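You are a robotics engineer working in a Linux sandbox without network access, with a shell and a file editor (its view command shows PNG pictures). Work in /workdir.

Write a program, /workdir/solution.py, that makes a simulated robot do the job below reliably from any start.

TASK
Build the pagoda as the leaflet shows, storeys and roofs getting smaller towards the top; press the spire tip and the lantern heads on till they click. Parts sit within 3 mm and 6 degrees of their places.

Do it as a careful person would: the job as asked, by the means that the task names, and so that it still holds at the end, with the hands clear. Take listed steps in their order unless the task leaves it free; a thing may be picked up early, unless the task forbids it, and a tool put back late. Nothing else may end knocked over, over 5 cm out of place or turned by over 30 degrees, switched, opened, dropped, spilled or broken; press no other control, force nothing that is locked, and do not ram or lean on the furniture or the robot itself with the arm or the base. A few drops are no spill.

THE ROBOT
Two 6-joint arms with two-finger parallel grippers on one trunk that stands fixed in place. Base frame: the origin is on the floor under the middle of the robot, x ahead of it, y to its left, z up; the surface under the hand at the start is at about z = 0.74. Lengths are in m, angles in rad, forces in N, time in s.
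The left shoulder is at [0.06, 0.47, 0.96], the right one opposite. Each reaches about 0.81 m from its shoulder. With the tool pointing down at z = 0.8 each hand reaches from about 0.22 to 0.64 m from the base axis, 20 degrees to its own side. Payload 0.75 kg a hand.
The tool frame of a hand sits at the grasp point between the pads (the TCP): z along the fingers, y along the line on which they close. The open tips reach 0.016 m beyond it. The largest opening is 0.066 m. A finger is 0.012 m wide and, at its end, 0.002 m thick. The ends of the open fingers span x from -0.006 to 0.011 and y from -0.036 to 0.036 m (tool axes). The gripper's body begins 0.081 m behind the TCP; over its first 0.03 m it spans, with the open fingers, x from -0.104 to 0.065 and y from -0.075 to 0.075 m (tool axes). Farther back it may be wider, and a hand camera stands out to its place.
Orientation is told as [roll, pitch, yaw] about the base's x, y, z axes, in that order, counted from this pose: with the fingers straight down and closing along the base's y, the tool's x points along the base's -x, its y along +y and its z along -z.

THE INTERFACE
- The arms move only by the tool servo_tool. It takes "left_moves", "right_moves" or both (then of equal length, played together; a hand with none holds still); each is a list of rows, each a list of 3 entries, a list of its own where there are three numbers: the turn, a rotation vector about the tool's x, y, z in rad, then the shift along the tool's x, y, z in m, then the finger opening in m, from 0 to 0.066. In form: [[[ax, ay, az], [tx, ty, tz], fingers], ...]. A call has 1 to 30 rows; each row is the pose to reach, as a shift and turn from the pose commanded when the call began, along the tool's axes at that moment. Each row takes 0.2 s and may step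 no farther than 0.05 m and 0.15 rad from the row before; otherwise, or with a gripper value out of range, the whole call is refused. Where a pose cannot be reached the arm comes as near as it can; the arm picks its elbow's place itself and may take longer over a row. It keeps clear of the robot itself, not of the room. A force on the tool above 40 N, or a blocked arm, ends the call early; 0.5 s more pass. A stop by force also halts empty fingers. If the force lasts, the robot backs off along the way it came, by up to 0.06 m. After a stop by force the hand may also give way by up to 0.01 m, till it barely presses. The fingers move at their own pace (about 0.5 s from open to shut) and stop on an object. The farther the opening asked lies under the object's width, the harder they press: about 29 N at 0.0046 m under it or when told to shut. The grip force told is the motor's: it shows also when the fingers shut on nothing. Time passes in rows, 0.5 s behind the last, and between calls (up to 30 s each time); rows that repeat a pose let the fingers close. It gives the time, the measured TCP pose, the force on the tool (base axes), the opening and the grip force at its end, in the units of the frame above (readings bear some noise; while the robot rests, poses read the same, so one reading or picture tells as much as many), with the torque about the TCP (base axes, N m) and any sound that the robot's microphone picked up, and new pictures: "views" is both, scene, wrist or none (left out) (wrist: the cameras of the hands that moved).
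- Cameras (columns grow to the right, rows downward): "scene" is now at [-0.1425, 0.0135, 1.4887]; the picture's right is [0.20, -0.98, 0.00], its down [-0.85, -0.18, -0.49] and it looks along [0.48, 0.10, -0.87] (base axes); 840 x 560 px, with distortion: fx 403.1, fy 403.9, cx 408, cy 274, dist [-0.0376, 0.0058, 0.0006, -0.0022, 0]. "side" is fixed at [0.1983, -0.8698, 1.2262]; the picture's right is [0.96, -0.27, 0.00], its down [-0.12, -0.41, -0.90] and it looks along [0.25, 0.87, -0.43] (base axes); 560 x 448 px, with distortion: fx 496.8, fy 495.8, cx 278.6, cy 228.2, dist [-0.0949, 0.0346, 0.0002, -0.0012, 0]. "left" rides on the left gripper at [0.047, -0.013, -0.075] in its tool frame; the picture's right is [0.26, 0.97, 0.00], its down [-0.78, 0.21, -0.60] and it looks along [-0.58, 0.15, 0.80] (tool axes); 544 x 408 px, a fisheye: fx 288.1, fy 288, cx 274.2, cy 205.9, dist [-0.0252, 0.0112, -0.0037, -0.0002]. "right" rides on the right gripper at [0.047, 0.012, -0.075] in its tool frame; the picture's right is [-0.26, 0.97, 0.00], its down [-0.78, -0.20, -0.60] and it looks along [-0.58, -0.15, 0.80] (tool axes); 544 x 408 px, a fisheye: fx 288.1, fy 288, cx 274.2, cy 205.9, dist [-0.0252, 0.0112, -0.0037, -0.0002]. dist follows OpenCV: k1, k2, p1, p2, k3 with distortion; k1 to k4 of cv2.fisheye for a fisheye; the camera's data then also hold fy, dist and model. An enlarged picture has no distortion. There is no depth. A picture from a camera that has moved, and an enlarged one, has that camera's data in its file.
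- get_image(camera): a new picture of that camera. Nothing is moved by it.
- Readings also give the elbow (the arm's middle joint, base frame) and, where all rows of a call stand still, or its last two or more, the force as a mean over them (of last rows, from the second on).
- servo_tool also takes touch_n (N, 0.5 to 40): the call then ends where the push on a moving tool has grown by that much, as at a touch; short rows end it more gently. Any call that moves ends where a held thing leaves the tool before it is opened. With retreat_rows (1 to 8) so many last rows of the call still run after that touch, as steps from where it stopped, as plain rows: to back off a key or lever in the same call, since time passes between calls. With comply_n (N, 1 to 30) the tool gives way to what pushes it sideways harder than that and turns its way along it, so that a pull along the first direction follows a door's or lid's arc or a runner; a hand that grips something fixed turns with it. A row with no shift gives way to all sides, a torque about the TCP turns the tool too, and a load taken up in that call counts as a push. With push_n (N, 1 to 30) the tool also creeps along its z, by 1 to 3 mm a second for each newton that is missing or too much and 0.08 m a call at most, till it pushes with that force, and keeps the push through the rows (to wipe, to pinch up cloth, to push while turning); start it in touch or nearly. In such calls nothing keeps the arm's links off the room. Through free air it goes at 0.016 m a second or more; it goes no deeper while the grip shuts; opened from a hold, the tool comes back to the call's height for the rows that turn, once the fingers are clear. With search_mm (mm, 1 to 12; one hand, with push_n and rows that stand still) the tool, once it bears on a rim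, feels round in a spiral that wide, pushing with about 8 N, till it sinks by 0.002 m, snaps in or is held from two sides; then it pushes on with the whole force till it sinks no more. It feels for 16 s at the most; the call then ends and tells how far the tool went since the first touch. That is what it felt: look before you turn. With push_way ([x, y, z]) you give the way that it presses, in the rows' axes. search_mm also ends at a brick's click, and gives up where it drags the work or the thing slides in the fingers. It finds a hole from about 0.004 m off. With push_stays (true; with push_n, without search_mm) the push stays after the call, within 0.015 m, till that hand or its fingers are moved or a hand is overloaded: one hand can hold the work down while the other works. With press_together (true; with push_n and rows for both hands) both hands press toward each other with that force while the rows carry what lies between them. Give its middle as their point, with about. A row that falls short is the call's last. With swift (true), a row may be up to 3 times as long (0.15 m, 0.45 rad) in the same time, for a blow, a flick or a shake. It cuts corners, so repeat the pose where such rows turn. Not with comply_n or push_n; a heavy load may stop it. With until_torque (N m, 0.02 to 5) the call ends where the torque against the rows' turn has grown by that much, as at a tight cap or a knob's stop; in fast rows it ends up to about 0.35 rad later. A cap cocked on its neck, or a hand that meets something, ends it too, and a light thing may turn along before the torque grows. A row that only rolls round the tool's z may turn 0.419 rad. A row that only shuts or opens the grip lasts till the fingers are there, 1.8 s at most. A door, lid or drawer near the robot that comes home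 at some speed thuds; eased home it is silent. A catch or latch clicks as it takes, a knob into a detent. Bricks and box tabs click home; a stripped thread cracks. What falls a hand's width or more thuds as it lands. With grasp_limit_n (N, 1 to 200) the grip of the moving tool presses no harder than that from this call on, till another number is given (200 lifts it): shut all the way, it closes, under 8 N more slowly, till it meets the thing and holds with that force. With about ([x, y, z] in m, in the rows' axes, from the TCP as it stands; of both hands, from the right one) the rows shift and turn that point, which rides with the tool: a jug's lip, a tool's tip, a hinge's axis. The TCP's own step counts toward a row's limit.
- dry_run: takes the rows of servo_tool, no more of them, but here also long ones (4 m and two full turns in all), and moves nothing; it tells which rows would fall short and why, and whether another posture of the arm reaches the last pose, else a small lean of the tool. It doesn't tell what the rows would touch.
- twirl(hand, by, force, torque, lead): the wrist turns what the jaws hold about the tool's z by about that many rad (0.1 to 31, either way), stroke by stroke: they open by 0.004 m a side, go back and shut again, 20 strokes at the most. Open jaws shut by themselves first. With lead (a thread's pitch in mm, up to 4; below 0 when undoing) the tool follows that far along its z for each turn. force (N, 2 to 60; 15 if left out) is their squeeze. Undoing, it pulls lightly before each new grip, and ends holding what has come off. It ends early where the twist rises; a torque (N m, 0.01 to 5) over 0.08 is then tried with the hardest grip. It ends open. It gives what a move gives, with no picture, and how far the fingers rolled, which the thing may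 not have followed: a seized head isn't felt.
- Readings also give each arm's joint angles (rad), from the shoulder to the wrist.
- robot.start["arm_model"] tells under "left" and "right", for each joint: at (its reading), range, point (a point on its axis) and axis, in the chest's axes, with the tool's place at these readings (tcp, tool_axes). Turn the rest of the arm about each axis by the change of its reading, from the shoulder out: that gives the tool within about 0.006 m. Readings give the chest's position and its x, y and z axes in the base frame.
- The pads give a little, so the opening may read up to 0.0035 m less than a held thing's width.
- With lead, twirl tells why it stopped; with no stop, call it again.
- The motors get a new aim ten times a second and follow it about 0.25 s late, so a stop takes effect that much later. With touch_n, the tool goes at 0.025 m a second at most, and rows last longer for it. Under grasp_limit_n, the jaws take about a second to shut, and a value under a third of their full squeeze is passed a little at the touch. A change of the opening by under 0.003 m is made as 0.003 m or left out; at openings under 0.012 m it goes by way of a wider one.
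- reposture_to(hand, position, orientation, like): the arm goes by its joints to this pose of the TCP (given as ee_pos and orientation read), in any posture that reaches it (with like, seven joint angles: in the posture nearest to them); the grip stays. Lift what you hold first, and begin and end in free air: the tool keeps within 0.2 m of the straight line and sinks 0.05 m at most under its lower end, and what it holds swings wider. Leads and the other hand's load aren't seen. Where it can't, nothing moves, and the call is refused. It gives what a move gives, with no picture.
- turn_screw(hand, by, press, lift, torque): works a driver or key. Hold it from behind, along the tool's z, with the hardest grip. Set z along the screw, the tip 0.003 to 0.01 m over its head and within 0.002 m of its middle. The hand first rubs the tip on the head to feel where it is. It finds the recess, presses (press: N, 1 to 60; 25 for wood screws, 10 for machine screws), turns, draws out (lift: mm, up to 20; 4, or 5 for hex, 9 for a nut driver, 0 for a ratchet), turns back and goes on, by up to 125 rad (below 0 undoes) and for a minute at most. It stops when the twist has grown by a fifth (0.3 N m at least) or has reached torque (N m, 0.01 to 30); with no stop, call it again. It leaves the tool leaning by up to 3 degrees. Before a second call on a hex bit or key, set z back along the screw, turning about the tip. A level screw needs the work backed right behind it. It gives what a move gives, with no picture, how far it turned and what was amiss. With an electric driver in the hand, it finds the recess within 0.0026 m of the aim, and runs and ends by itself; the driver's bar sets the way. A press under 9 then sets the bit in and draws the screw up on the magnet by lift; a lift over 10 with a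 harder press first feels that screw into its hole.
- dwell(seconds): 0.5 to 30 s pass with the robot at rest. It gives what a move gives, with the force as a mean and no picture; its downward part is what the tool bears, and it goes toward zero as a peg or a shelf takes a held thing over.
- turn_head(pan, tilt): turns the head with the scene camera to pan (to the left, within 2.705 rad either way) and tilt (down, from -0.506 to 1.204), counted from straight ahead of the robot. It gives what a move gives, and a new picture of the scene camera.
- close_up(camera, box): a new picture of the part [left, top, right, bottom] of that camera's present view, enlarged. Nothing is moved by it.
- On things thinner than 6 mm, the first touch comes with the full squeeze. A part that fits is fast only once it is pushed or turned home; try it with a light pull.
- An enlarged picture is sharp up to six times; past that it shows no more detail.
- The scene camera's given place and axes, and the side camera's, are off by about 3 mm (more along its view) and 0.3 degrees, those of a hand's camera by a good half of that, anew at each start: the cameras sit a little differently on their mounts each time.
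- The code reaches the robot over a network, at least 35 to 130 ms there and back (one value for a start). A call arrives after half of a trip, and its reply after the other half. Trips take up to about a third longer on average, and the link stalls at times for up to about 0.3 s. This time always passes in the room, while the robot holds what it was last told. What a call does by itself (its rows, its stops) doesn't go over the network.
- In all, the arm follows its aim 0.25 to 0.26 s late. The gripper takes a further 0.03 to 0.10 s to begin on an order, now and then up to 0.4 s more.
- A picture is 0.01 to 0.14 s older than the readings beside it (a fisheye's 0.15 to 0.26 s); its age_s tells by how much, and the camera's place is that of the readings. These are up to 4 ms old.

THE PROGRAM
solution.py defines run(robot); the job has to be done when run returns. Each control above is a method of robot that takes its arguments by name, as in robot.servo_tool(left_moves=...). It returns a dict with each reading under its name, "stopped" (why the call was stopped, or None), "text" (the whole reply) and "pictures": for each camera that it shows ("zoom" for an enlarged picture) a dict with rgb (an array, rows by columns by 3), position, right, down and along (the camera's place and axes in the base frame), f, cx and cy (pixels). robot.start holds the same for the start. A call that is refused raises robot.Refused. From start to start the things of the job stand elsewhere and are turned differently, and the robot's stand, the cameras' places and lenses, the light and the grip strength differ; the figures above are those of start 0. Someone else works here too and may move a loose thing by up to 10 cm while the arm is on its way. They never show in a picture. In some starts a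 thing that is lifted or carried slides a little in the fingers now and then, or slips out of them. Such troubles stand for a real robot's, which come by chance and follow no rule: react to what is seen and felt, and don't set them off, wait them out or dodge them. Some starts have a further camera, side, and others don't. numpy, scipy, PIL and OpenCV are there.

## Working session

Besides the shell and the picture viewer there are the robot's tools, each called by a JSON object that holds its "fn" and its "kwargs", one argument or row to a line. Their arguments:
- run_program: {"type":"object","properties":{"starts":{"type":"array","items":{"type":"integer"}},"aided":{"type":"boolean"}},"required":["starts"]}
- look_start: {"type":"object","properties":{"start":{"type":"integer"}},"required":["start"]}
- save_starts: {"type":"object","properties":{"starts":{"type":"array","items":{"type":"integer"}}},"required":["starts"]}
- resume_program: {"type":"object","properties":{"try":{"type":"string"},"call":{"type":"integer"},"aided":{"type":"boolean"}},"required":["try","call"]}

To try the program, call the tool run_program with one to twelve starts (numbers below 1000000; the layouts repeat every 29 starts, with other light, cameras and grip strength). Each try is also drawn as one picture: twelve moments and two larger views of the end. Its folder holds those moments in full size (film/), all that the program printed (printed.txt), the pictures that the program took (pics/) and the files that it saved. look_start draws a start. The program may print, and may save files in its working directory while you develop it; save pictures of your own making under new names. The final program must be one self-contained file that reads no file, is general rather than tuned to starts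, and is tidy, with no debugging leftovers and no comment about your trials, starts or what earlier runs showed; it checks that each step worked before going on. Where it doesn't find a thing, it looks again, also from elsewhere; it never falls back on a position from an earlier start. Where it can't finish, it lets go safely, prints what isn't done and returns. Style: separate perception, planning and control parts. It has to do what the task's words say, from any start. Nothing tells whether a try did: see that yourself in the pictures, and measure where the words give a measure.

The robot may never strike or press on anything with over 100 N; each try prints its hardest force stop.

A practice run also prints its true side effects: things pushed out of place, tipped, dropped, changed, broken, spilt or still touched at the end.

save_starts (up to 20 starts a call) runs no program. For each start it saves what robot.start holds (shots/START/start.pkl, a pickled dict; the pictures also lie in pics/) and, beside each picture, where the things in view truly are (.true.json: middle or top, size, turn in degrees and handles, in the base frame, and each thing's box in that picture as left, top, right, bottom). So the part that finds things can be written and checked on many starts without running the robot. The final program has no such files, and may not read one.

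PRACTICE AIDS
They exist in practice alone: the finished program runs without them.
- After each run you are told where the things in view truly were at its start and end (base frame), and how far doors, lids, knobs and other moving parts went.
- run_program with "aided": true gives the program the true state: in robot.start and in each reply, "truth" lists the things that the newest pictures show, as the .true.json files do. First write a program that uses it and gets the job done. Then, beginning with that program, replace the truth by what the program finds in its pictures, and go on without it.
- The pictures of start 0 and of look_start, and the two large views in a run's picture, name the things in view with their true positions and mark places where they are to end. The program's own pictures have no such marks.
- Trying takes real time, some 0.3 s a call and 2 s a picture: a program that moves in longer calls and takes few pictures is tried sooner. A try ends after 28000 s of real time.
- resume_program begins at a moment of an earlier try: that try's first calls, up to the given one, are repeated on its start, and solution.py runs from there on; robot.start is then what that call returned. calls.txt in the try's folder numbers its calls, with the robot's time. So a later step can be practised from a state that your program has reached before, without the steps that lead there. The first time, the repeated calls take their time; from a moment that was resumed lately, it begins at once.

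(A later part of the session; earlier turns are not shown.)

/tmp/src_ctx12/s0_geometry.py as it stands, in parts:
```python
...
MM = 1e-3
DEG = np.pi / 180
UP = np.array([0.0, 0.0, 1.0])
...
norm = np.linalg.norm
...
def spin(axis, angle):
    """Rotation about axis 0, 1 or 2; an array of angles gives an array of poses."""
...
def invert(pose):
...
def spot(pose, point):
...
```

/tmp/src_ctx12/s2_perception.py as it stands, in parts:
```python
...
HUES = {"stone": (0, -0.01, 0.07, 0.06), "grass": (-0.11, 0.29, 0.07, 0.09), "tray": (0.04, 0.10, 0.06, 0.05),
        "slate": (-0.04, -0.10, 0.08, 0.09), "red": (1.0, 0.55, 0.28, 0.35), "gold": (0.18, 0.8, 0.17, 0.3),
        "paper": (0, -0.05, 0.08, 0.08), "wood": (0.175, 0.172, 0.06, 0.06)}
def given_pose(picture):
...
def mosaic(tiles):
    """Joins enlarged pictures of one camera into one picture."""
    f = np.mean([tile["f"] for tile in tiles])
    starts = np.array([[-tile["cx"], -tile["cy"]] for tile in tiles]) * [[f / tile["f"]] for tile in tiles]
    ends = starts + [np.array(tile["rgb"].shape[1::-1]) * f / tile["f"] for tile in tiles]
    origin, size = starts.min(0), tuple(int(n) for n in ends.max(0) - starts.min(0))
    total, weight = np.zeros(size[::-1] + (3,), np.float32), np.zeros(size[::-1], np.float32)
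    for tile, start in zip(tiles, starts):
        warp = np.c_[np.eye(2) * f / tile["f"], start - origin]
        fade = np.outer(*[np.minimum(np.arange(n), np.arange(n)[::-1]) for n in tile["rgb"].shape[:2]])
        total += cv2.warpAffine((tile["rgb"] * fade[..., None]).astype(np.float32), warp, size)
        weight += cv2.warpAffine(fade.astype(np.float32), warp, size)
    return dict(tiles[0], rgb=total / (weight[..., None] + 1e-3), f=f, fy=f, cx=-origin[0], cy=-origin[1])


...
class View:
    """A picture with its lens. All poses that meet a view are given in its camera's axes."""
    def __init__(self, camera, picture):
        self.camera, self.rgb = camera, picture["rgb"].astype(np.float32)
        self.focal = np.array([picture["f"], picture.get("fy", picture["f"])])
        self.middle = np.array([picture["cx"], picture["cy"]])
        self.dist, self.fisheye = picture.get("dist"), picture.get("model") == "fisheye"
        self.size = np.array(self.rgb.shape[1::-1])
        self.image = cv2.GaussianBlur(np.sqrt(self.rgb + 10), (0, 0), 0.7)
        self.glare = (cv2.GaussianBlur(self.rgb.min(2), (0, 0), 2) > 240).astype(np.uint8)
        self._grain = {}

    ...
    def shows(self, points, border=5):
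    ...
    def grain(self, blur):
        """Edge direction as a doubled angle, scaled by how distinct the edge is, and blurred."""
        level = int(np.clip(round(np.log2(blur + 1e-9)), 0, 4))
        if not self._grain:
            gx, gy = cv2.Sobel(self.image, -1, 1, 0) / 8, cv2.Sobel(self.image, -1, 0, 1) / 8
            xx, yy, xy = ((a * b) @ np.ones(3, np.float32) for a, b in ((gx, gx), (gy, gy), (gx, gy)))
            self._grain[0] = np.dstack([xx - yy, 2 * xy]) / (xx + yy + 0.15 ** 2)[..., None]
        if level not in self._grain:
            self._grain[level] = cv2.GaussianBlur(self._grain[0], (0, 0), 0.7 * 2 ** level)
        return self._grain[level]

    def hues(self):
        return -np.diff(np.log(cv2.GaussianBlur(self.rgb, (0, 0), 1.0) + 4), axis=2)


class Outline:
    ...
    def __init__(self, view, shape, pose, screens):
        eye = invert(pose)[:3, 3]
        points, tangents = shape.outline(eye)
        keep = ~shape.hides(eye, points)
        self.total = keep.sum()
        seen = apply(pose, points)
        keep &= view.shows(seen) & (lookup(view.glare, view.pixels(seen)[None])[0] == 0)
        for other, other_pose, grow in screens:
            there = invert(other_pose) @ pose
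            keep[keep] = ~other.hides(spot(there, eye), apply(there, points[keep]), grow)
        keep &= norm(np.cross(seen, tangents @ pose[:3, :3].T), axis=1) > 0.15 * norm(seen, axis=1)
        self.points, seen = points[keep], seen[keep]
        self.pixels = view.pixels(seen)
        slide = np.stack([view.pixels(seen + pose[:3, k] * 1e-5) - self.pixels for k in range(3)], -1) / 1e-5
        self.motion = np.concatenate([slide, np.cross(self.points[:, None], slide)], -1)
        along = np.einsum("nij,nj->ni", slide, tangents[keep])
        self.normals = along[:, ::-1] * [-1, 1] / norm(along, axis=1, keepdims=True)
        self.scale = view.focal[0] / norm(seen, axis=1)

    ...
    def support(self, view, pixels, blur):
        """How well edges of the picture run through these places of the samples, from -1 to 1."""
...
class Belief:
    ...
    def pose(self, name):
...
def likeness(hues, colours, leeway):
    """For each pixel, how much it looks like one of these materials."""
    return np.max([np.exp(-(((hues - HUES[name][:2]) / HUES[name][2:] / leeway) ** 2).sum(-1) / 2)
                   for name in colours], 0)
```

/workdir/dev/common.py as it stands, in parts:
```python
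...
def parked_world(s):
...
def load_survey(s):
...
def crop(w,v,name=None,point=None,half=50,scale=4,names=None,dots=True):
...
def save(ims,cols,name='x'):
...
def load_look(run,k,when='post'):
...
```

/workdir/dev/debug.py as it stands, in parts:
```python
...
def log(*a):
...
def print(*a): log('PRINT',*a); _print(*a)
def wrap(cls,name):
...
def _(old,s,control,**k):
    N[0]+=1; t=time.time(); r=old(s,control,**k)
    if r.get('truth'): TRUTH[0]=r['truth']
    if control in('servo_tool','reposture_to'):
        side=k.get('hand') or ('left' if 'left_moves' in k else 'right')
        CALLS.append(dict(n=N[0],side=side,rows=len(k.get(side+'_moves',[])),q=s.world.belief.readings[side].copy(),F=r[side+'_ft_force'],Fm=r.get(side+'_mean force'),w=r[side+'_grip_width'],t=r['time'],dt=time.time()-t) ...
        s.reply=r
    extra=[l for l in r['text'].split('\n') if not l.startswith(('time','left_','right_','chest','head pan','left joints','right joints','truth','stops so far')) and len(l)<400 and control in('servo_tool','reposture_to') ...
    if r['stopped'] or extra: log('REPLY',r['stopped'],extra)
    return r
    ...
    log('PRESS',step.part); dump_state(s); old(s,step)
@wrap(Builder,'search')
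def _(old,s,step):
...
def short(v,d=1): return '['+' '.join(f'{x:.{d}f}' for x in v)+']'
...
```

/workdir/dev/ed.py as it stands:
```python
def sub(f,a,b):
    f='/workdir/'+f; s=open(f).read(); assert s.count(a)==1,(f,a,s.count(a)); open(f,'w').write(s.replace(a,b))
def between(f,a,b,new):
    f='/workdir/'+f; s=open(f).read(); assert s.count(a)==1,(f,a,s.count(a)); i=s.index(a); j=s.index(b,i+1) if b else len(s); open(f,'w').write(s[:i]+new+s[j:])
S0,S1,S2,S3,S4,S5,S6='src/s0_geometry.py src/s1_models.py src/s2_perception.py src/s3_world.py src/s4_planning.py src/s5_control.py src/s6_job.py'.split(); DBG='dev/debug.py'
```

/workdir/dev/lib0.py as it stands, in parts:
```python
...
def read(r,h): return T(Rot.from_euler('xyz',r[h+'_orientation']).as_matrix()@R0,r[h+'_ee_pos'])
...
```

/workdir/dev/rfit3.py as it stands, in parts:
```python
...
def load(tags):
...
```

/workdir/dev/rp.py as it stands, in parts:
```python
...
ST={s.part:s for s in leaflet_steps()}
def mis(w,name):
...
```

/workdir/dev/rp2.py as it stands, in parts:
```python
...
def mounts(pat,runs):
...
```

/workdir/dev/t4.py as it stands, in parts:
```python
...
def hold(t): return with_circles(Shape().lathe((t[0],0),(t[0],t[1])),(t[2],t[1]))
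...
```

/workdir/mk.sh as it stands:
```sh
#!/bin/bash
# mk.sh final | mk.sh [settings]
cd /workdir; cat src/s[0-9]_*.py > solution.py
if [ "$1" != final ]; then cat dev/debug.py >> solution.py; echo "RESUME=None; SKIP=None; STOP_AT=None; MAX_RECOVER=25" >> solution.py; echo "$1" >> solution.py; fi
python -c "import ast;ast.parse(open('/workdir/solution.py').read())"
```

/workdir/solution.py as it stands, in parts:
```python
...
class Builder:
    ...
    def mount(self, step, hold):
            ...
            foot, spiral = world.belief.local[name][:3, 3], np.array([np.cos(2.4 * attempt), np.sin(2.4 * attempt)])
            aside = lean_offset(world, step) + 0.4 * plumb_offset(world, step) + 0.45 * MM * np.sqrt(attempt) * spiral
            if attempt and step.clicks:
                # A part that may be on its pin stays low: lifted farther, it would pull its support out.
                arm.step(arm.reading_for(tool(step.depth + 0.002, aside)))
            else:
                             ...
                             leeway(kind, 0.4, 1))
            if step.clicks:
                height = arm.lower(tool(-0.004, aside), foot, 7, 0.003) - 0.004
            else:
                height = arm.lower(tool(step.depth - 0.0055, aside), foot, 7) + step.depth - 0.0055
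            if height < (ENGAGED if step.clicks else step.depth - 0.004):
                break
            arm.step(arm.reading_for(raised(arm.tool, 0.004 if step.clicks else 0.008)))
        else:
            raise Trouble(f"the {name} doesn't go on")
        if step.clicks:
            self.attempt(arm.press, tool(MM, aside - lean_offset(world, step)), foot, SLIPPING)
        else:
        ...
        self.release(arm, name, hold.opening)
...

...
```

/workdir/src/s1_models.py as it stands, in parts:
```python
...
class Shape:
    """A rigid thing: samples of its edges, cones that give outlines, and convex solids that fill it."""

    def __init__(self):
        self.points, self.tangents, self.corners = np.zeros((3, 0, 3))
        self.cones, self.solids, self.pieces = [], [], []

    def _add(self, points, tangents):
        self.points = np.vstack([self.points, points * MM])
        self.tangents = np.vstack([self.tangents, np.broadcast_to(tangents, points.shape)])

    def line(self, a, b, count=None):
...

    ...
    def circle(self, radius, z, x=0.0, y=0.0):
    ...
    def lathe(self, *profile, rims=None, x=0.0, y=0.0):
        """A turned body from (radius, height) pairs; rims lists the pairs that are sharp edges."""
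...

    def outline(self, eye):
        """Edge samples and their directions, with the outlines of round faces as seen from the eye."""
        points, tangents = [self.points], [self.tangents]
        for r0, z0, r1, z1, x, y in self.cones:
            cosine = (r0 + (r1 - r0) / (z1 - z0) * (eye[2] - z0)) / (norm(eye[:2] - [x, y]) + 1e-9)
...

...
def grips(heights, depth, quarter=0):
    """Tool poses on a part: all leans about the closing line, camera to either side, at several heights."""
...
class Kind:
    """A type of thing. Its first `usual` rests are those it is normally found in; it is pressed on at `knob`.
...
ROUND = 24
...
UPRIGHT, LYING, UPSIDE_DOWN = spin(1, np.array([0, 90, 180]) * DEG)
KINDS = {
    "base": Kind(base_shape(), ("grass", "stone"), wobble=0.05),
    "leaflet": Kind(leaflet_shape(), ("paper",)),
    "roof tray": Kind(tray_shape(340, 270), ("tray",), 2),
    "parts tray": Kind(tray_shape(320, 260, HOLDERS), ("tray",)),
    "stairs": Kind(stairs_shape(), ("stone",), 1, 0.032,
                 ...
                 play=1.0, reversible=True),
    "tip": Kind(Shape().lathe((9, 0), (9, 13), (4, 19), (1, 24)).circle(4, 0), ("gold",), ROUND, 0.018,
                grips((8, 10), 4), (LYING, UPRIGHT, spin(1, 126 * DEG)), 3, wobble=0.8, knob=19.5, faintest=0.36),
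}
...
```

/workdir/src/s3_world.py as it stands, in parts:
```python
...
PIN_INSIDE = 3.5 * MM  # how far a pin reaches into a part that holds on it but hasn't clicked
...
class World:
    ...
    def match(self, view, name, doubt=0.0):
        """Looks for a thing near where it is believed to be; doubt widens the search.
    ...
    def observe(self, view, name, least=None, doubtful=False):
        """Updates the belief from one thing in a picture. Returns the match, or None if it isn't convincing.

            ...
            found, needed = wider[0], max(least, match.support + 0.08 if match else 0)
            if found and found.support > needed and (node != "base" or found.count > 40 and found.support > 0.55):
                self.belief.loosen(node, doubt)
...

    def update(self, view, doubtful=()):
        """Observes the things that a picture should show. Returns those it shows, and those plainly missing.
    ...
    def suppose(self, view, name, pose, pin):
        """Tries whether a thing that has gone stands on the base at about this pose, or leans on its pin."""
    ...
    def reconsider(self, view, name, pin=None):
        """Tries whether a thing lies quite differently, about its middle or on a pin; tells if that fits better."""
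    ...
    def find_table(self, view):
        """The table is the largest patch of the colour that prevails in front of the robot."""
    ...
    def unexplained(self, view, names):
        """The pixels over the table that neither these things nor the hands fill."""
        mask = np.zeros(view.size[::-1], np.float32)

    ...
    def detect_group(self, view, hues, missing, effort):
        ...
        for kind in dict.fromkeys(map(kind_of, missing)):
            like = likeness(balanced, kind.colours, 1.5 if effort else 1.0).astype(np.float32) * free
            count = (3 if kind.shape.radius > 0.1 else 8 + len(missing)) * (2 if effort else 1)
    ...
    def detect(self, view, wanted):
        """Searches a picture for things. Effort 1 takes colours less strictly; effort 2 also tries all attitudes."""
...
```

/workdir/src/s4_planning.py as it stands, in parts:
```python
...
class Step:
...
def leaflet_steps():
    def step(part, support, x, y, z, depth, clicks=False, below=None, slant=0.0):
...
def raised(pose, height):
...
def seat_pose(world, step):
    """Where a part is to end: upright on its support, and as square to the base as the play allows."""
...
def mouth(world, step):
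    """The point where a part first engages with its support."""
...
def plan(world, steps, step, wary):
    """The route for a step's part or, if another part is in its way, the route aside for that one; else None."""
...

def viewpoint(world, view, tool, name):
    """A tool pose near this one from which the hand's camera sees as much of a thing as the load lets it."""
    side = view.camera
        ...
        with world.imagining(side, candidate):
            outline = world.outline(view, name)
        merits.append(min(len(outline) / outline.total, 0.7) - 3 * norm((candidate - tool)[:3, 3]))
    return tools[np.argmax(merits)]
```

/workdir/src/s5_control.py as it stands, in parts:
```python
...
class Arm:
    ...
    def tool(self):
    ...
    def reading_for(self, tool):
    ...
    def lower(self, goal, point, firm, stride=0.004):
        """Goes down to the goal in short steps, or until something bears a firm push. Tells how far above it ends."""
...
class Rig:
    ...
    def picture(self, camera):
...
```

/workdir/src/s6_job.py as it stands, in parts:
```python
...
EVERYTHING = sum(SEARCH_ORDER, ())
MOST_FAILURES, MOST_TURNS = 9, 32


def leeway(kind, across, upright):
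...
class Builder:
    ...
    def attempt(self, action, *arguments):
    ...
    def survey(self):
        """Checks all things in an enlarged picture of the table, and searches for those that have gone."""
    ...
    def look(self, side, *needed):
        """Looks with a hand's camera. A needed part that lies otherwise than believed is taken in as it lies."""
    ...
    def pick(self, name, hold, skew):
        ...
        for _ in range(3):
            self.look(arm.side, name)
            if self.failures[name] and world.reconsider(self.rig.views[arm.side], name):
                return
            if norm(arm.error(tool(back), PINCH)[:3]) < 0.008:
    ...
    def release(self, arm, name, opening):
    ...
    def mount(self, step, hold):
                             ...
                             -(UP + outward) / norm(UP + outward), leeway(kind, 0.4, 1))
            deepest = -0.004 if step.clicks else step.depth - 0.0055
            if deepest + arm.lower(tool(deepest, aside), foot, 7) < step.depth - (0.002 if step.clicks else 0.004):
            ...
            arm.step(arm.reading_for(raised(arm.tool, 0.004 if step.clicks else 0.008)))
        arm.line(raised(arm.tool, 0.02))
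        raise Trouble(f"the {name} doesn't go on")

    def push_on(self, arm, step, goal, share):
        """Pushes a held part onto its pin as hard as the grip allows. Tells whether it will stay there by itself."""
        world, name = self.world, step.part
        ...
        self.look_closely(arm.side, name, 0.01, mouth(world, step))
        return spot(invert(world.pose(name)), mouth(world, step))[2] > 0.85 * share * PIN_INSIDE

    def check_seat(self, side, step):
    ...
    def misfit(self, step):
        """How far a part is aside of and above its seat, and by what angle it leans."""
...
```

```bash
cd /workdir; cat > /tmp/e1.py <<'EOF'
exec(open('/workdir/dev/ed.py').read())
between(S6,'            deepest = -0.004 if','        arm.line(raised(arm.tool, 0.02))','''            if step.clicks:
                inside = (arm.lower(tool(-0.004, aside), foot, 7, 0.003) < ENGAGED + 0.004
                          and self.push_on(arm, step, tool(MM, aside - lean), (0.85 - 0.035 * attempt) * PIN_INSIDE))
            elif inside := arm.lower(tool(step.depth - 0.0055, aside), foot, 7) < 0.0015:
                arm.lower(tool(0.0, aside - lean + 0.6 * plumb), foot, 7)
            if inside:
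                self.release(arm, name, hold.opening)
                return self.check_seat(arm.side, step)
            arm.step(arm.reading_for(raised(arm.tool, 0.004 if step.clicks else 0.008)))
''')
sub(S6,'def push_on(self, arm, step, goal, share):','def push_on(self, arm, step, goal, needed):')
sub(S6,'''Tells whether it will stay there by itself."""''','''Tells whether the pin is as deep as needed."""''')
sub(S6,'> 0.85 * share * PIN_INSIDE','> needed')
sub(S6,'''MOST_FAILURES, MOST_TURNS = 9, 32
''','''MOST_FAILURES, MOST_TURNS = 9, 32
ENGAGED = 0.0073  # at this height above its seat, a part that clicks is past the chamfer of its pin
''')
sub(S6,'''        self.look(arm.side, name)
        arm.line(tool(0.007))
''','''        if self.attempt(self.look, arm.side, name):
            arm.line(tool(0.007))
''')
sub(S4,'''def viewpoint(world, view, tool, name):
    """A tool pose near this one from which the hand's camera sees as much of a thing as the load lets it."""''','''def viewpoint(world, view, tool, step):
    """A tool pose near this one from which the load hides little of what it is to go on, least of all a pin's end."""''')
sub(S4,'''            outline = world.outline(view, name)
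        merits.append(min(len(outline) / outline.total, 0.7) - 3 * norm((candidate - tool)[:3, 3]))''','''            below, support = world.outline(view, step.below), world.outline(view, step.support)
        end = (norm(support.points - step.seat - step.depth * UP, axis=1) < 4 * MM).sum()
        merits.append(min(len(below) / below.total, 0.7) + 0.015 * end - 3 * norm((candidate - tool)[:3, 3]))''')
sub(DBG,'''@wrap(Builder,'search')''','''@wrap(Builder,'push_on')
def _(old,s,arm,step,*a):
    r=old(s,arm,step,*a); log('  push_on',r,'pin in part',short(spot(invert(s.world.pose(step.part)),mouth(s.world,step))*1e3),'tilt %.0f'%np.degrees(s.misfit(step)[2])); return r
@wrap(Builder,'search')''')
sub(DBG,'''not l.startswith(('time',''','''not l.strip().startswith(('time',''')
EOF
python /tmp/e1.py; awk 'length>120{print FILENAME": "FNR}' src/*.py; cat dev/t1.py; cat > dev/mem.py <<'EOF'
from common import *
import tracemalloc,resource
print('rss',resource.getrusage(0).ru_maxrss//1024)
d=pickle.load(open(f'../runs/010_start1/survey.pkl','rb')); w=parked_world(1)
tracemalloc.start()
def mark(t): c,p=tracemalloc.get_traced_memory(); print(t,c>>20,p>>20,'rss',resource.getrusage(0).ru_maxrss//1024); tracemalloc.reset_peak()
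w.belief.local['scene']=given_pose(d['scene']); v=View('scene',d['scene']); w.find_table(v); w.detect(v,['base','leaflet']); mark('wide')
m=mosaic(d['tiles']); mark('mosaic'); v=View('scene',m); del m; mark('view'); print(v.size); w.update(v); mark('update')
w.detect(v,EVERYTHING); mark('detect'); del v
S=leaflet_steps()
for s in (S[0],S[1]): plan(w,S,s,False); mark('plan')
EOF
cd dev; python mem.py
```

```text
from common import *
ALL=sum(SEARCH_ORDER,())
oe=World.enter
def enter(s,view,name,*a):
    oe(s,view,name,*a); m=s.match(view,name)[0]; t=np.degrees(np.arccos(np.clip(s.pose(name)[2,2],-1,1)))
    if (m and m.support<.72) or (t>8 and name!='tip'): s.scores[name]=(round(m.support,2) if m else 0,round(t))
World.enter=enter
for s in map(int,sys.argv[1:]):
    d=pickle.load(open(f'../runs/010_start{s}/survey.pkl','rb')); w=parked_world(s); t0=time.time()
    w.belief.local['scene']=given_pose(d['scene'])
    v=View('scene',mosaic(d['tiles'])); v0=View('scene',d['scene'])
    w.find_table(v0); w.detect(v0,['base','leaflet']); w.observe(v,'base'); w.detect(v,ALL)
    print(s,round(time.time()-t0,1),w.table.ravel(),'missing',[n for n in ALL if n not in w.things],w.scores,'tip tilt',np.degrees(np.arccos(w.pose('tip')[2,2])).round())
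    cv2.imwrite(f'../pics/d{s}.png',overlay(w,v)[:900,200:2200,::-1])
    pickle.dump((w.belief.__dict__,w.things),open(f'w{s}.pkl','wb'))
    e=errors(w,d['truth']); E=np.array(list(e.values())); m=np.median(E,0); print('   median',m,'outliers',{k:x.round(1).tolist() for k,x in e.items() if norm(x[:2]-m[:2])>2 or abs(x[3])>1.5})
rss 81
wide 22 60 rss 164
mosaic 52 106 rss 225
view 63 143 rss 285
[2425 1089]
update 83 223 rss 350
detect 164 325 rss 481
plan 0 164 rss 481
plan 0 130 rss 481
```

```bash
cd /workdir; cat > /tmp/e1.py <<'EOF'
exec(open('/workdir/dev/ed.py').read())
sub(S2,'''    return dict(tiles[0], rgb=total / (weight[..., None] + 1e-3), f=f, fy=f, cx=-origin[0], cy=-origin[1])''','''    total /= weight[..., None] + 1e-3
    return dict(tiles[0], rgb=cv2.convertScaleAbs(total), f=f, fy=f, cx=-origin[0], cy=-origin[1])''')
sub(S2,'''camera, picture["rgb"].astype(np.float32)''','''camera, np.ascontiguousarray(picture["rgb"], np.uint8)''')
sub(S2,'''np.sqrt(self.rgb + 10)''','''np.sqrt(self.rgb.astype(np.float32) + 10)''')
sub(S2,'''            gx, gy = cv2.Sobel(self.image, -1, 1, 0) / 8, cv2.Sobel(self.image, -1, 0, 1) / 8
            xx, yy, xy = ((a * b) @ np.ones(3, np.float32) for a, b in ((gx, gx), (gy, gy), (gx, gy)))
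''','''            xx = yy = xy = 0
            for channel in range(3):
                gx, gy = (cv2.Sobel(self.image[..., channel], -1, dx, 1 - dx, scale=1 / 8) for dx in (1, 0))
                xx, yy, xy = xx + gx * gx, yy + gy * gy, xy + gx * gy
''')
sub(S2,'''cv2.GaussianBlur(self.rgb, (0, 0), 1.0)''','''cv2.GaussianBlur(self.rgb.astype(np.float32), (0, 0), 1.0)''')
between(S2,'    return np.max([np.exp(-(((hues',None,'''    distances = (((hues[..., 0] - a) / da) ** 2 + ((hues[..., 1] - b) / db) ** 2
                 for a, b, da, db in map(HUES.get, colours))
    return np.exp(-np.min(list(distances), 0) / (2 * leeway ** 2))


''')
sub(S3,'''likeness(balanced, kind.colours, 1.5 if effort else 1.0).astype(np.float32) * free''','''likeness(balanced, kind.colours, 1.5 if effort else 1.0) * free''')
EOF
python /tmp/e1.py; cd dev; python mem.py; (python t1.py 1 3 5 8 9 > /tmp/a.txt & python t1.py 12 14 24 26 28 > /tmp/b.txt; wait; cat /tmp/a.txt /tmp/b.txt | sed 's/np.float32//g; s/np.float64//g')
```

```text
rss 81
wide 16 53 rss 154
mosaic 24 96 rss 215
view 40 84 rss 215
[2425 1089]
update 60 160 rss 292
detect 141 252 rss 363
plan 0 141 rss 363
plan 0 130 rss 363
1 57.2 [ 0.22  -0.58   0.995  0.71 ] missing [] {} tip tilt 90.0
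   median [-5.047 -5.154  0.006 -0.169] outliers {}
3 60.3 [ 0.24  -0.525  0.995  0.775] missing [] {'tip': ((0.64), 89)} tip tilt 89.0
   median [-1.199 -0.182  0.005 -0.016] outliers {'roof 1': [-3.9, -1.1, 1.6, 0.0], 'roof 3': [-3.6, -1.5, 0.9, -0.2], 'roof 4': [-3.3, -1.7, 1.6, -0.4], 'roof 5': [-2.9, -1.2, 0.5, -0.0]}
5 167.5 [ 0.235 -0.53   0.995  0.76 ] missing [] {'tip': ((0.58), 125)} tip tilt 125.0
   median [-4.912 -5.973  0.002 -0.032] outliers {'base': [-2.7, -5.2, 0.0, 0.3]}
8 77.4 [ 0.21  -0.37   0.995  0.925] missing [] {'tip': ((0.57), 90)} tip tilt 90.0
   median [-6.863  2.021 -0.004  0.197] outliers {'storey 1': [-6.1, 4.4, -0.0, -0.1], 'roof 1': [-12.0, 1.9, 1.2, 0.4], 'storey 2': [-4.6, 1.8, -0.0, 0.2], 'roof 2': [-10.6, 1.0, 1.6, 0.3], 'roof 3': [-13.1, 0.4, 1.6, 0.6], 'roof 4': [-12.4, 0.3, 2.4, 1.4], 'roof 5': [-11.1, 0.7, 0.3, 0.3]}
9 32.9 [ 0.24  -0.525  0.995  0.765] missing [] {'tip': ((0.61), 90)} tip tilt 90.0
   median [-4.727 -2.025  0.004  0.   ] outliers {'roof 1': [-7.0, -3.7, 1.4, -0.0], 'roof 3': [-9.0, -5.0, 1.9, 0.0]}
12 62.5 [ 0.23  -0.375  0.995  0.935] missing [] {'roof tray': ((0.66), 0), 'tip': ((0.7), 89)} tip tilt 89.0
   median [1.498 1.308 0.004 0.   ] outliers {'roof 2': [-0.6, -0.4, 1.7, -0.3], 'roof 3': [-1.1, -0.1, 1.4, 0.5]}
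14 62.1 [ 0.24  -0.48   0.995  0.815] missing [] {} tip tilt 89.0
   median [-0.957 -3.553  0.005  0.   ] outliers {'roof 3': [-2.5, -5.0, 1.5, -0.1]}
24 66.8 [ 0.215 -0.48   0.995  0.81 ] missing [] {'roof tray': ((0.68), 0)} tip tilt 89.0
   median [-0.527 -3.515 -0.003  0.241] outliers {'roof 1': [-4.8, -4.7, 0.9, 0.0], 'roof 2': [-5.1, -5.7, 1.4, 0.6], 'roof 3': [-7.0, -6.3, 0.5, -0.1], 'roof 4': [-5.2, -7.3, 1.0, 0.5], 'roof 5': [-4.9, -6.4, -0.5, 0.3], 'spire': [1.8, -3.6, -0.1, 0.0], 'ring 3': [1.9, -4.2, 0.0, 0.0]}
26 60.3 [ 0.245 -0.48   0.995  0.82 ] missing [] {} tip tilt 89.0
   median [ 0.214 -1.492  0.003  0.003] outliers {'roof 3': [-1.4, -3.4, 1.1, 0.4]}
28 61.8 [ 0.29  -0.575  0.995  0.71 ] missing [] {'post 2': ((0.7), 0)} tip tilt 90.0
   median [-1.198 -3.595  0.001  0.025] outliers {'roof 1': [-4.4, -4.5, 1.5, 0.0], 'roof 2': [-3.4, -4.4, 1.2, -0.6], 'roof 3': [-3.9, -4.9, 0.2, 0.0], 'roof 4': [-3.2, -5.6, 0.9, 0.5], 'roof 5': [-3.5, -4.8, 0.5, -0.4]}
```

```bash
cd /workdir/dev; cat > tp.py <<'EOF'
from common import *
ims=[]
A=Shape().lathe((9, 0), (9, 13), (4, 19), (1, 24),rims=(0,1,3)).circle(4, 0)
B=Shape().lathe((9, 0), (9, 13), (4, 19), (1, 24),rims=(0,1)).circle(4, 0)
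for s in (1,3,5,8,9,12,14,24,26,28):
    d,w,v=load_survey(s); ims.append(crop(w,v,'tip',half=36,scale=4)); out=[]
    K=KINDS['tip']; old=K.shape
    for sh in (old,A,B):
        K.shape=sh; m=w.match(v,'tip')[0]; out.append('%.2f/%d'%(m.support,m.count))
    K.shape=old; print(s,*out)
save(ims,5)
EOF
python tp.py
```

```text
1 0.81/101 0.84/93 0.85/89
3 0.64/107 0.68/99 0.68/92
5 0.58/99 0.55/92 0.55/85
8 0.57/92 0.70/79 0.78/67
9 0.61/93 0.73/80 0.82/68
12 0.70/108 0.75/99 0.76/92
14 0.74/105 0.77/98 0.78/91
24 0.76/106 0.78/98 0.80/91
26 0.75/105 0.77/98 0.79/91
28 0.79/100 0.82/92 0.85/85
```

View /workdir/pics/x.png

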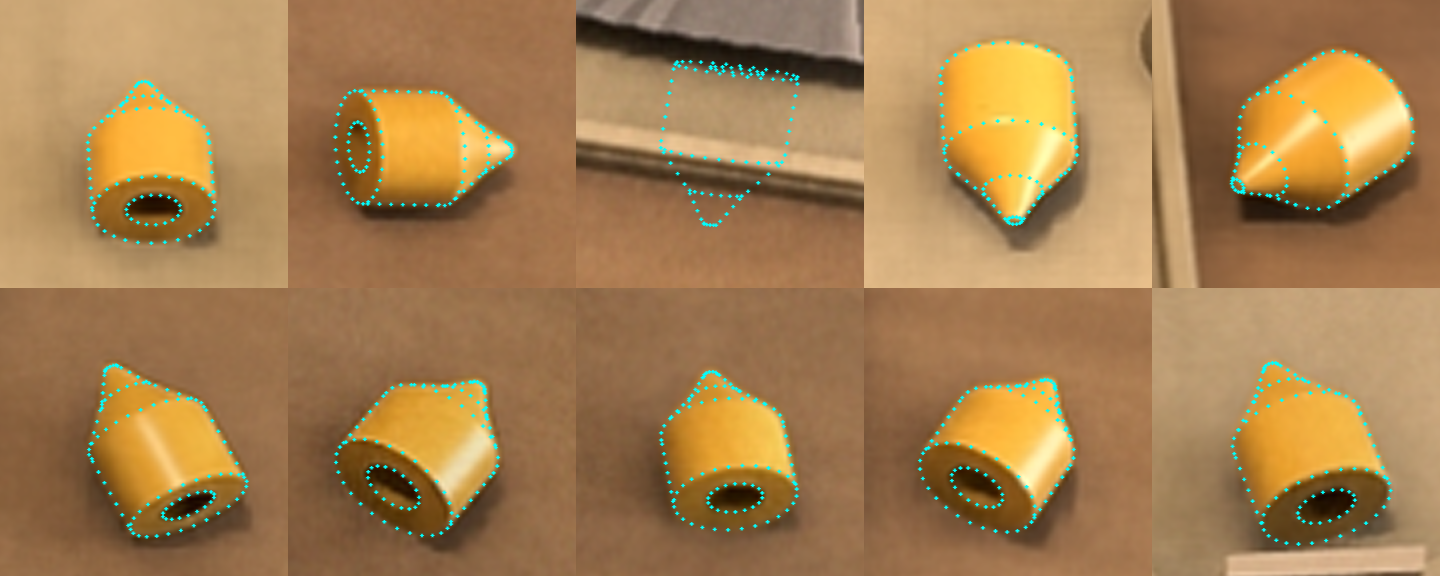

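```bash
cd /workdir; cat > /tmp/e1.py <<'EOF'
exec(open('/workdir/dev/ed.py').read())
sub(S1,'''    """A rigid thing: samples of its edges, cones that give outlines, and convex solids that fill it."""

    def __init__(self):
        self.points, self.tangents, self.corners = np.zeros((3, 0, 3))
        self.cones, self.solids, self.pieces = [], [], []
''','''    """A rigid thing: samples of its edges, cones that give outlines, and convex solids that fill it.

    Its details are a shape of faint edges, which only an enlarged picture from near by shows.
    """

    def __init__(self, details=None):
        self.points, self.tangents, self.corners = np.zeros((3, 0, 3))
        self.cones, self.solids, self.pieces, self.details = [], [], [], details
''')
sub(S1,'''    def outline(self, eye):
        """Edge samples and their directions, with the outlines of round faces as seen from the eye."""
        points, tangents = [self.points], [self.tangents]
''','''    def outline(self, eye, detailed=False):
        """Edge samples and their directions, with the outlines of round faces as seen from the eye."""
        edges = [self, self.details] if detailed and self.details else [self]
        points, tangents = [each.points for each in edges], [each.tangents for each in edges]
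''')
sub(S1,'''    "tip": Kind(Shape().lathe((9, 0), (9, 13), (4, 19), (1, 24)).circle(4, 0), ("gold",), ROUND, 0.018,
                grips((8, 10), 4), (LYING, UPRIGHT, spin(1, 126 * DEG)), 3, wobble=0.8, knob=19.5, faintest=0.36),''','''    "tip": Kind(Shape(Shape().circle(4, 19).circle(1, 24)).lathe((9, 0), (9, 13), (4, 19), (1, 24), rims=(0, 1))
                .circle(4, 0), ("gold",), ROUND, 0.018, grips((8, 10), 4), (LYING, UPRIGHT, spin(1, 126 * DEG)), 3,
                wobble=0.8, knob=19.5, faintest=0.36),''')
sub(S2,'shape.outline(eye)','shape.outline(eye, view.focal[0] * MM > 5 * norm(eye))')
EOF
python /tmp/e1.py; cd dev;  python t1.py 5 | sed 's/np.float32//g; s/np.float64//g'; python tp.py
```

```text
5 28.9 [ 0.235 -0.53   0.995  0.76 ] missing [] {'tip': ((0.67), 90)} tip tilt 90.0
   median [-4.97  -6.023  0.002 -0.032] outliers {'base': [-2.8, -5.2, 0.0, 0.3], 'roof 3': [-5.7, -7.9, 1.2, -0.3]}
1 0.85/89 0.84/93 0.85/89
3 0.68/92 0.68/99 0.68/92
5 0.67/62 0.60/72 0.67/62
8 0.78/67 0.70/79 0.78/67
9 0.82/68 0.73/80 0.82/68
12 0.76/92 0.75/99 0.76/92
14 0.78/91 0.77/98 0.78/91
24 0.80/91 0.78/98 0.80/91
26 0.79/91 0.77/98 0.79/91
28 0.85/85 0.82/92 0.85/85
```

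View /workdir/pics/x.png

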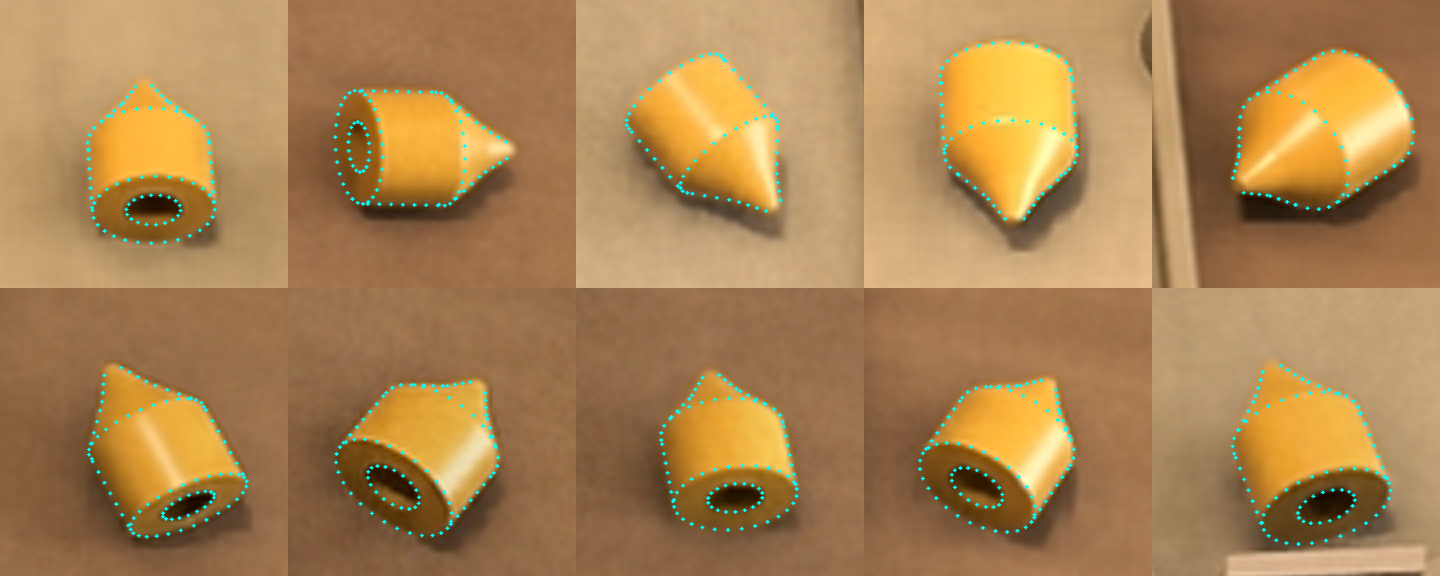

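```bash
cd /workdir/dev; cat > pv.py <<'EOF'
from rp2 import *
for run,k,name in (('034_start48',186,'tip'),('034_start48',188,'tip'),('031_start15',172,'tip'),('031_start15',174,'tip'),('034_start46',160,'tip'),('034_start47',216,'tip'),('034_start47',218,'tip'),('034_start47',220,'tip'),('031_start3',193,'tip'),('031_start3',195,'tip'),('031_start8',214,'tip')):
    w,v,d=load_look(run,k); step=ST[name]; t=time.time()
    if v.camera=='scene': r=w.suppose(v,name,raised(seat_pose(w,step),.003),mouth(w,step))
    else: w.observe(v,name,doubtful=True); r=w.reconsider(v,name,mouth(w,step))
    print(run,k,r,mis(w,name),'%.2f'%w.match(v,name)[0].support,spot(invert(w.pose(name)),mouth(w,step))*1e3,'%.1f'%(time.time()-t))
for run,name,lean,ks,rest in mounts('tip|head .|ring .|spire|stairs',['034_start48','034_start47','031_start15']):
    w,v,d=load_look(run,ks[2]); step=ST[name]; T=raised(w.pose(v.camera+' hand'),.012)
    print(run,name,((viewpoint(w,v,T,step)-T)[:3,3]*1e3).round())
EOF
python pv.py; cd ..; ./mk.sh ""
```

```text
034_start48 186 True (array([0. , 1.5, 7.1]), np.float64(34.9)) 0.67 [0.54  0.348 3.182] 1.0
034_start48 188 True (array([0.4, 1.5, 6.7]), np.float64(36.3)) 0.81 [0.103 0.738 3.529] 0.7
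031_start15 172 True (array([-0.4, -0.7,  4.7]), np.float64(29.5)) 0.72 [ 1.441 -1.691  4.993] 1.0
031_start15 174 True (array([-0.1,  0.4,  6. ]), np.float64(29.4)) 0.65 [ 1.182 -2.002  3.31 ] 1.0
034_start46 160 False (array([-0.2, -0.6,  0.3]), np.float64(1.2)) 0.72 [-1.289  0.387  9.631] 0.9
034_start47 216 False (array([-0.1,  0.4,  4.3]), np.float64(1.9)) 0.84 [-0.313 -0.124  5.722] 0.9
034_start47 218 False (array([0. , 0.4, 4.3]), np.float64(2.1)) 0.69 [-0.192 -0.037  5.707] 0.9
034_start47 220 False (array([ 0.2,  1.4, -0.1]), np.float64(0.9)) 0.74 [ 1.259 -0.322 10.143] 0.8
031_start3 193 True (array([ 0.5, -1.4,  4.8]), np.float64(0.6)) 0.59 [0.127 0.355 5.159] 0.9
031_start3 195 False (array([ 0.7,  0.9, -0.4]), np.float64(0.3)) 0.57 [-0.27  -1.955 10.415] 0.8
031_start8 214 False (array([-0.6, -0.2, -0.1]), np.float64(0.5)) 0.63 [-0.28   0.254 10.132] 0.7
034_start48 head 1 [ 18. -18.   0.]
034_start48 head 2 [ 18. -18.   0.]
034_start48 ring 1 [0. 0. 0.]
034_start48 ring 2 [-35.  35.   0.]
034_start48 ring 3 [0. 0. 0.]
034_start48 tip [18. 18.  0.]
034_start47 head 1 [  0. -25.   0.]
034_start47 head 2 [-18.  18.   0.]
034_start47 ring 1 [0. 0. 0.]
034_start47 ring 2 [-35.  35.   0.]
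034_start47 ring 3 [0. 0. 0.]
034_start47 tip [18. 18.  0.]
031_start15 head 1 [25.  0.  0.]
031_start15 head 2 [  0. -25.   0.]
031_start15 ring 1 [25.  0.  0.]
031_start15 ring 2 [25.  0.  0.]
031_start15 ring 3 [25.  0.  0.]
031_start15 tip [ 18. -18.   0.]
```

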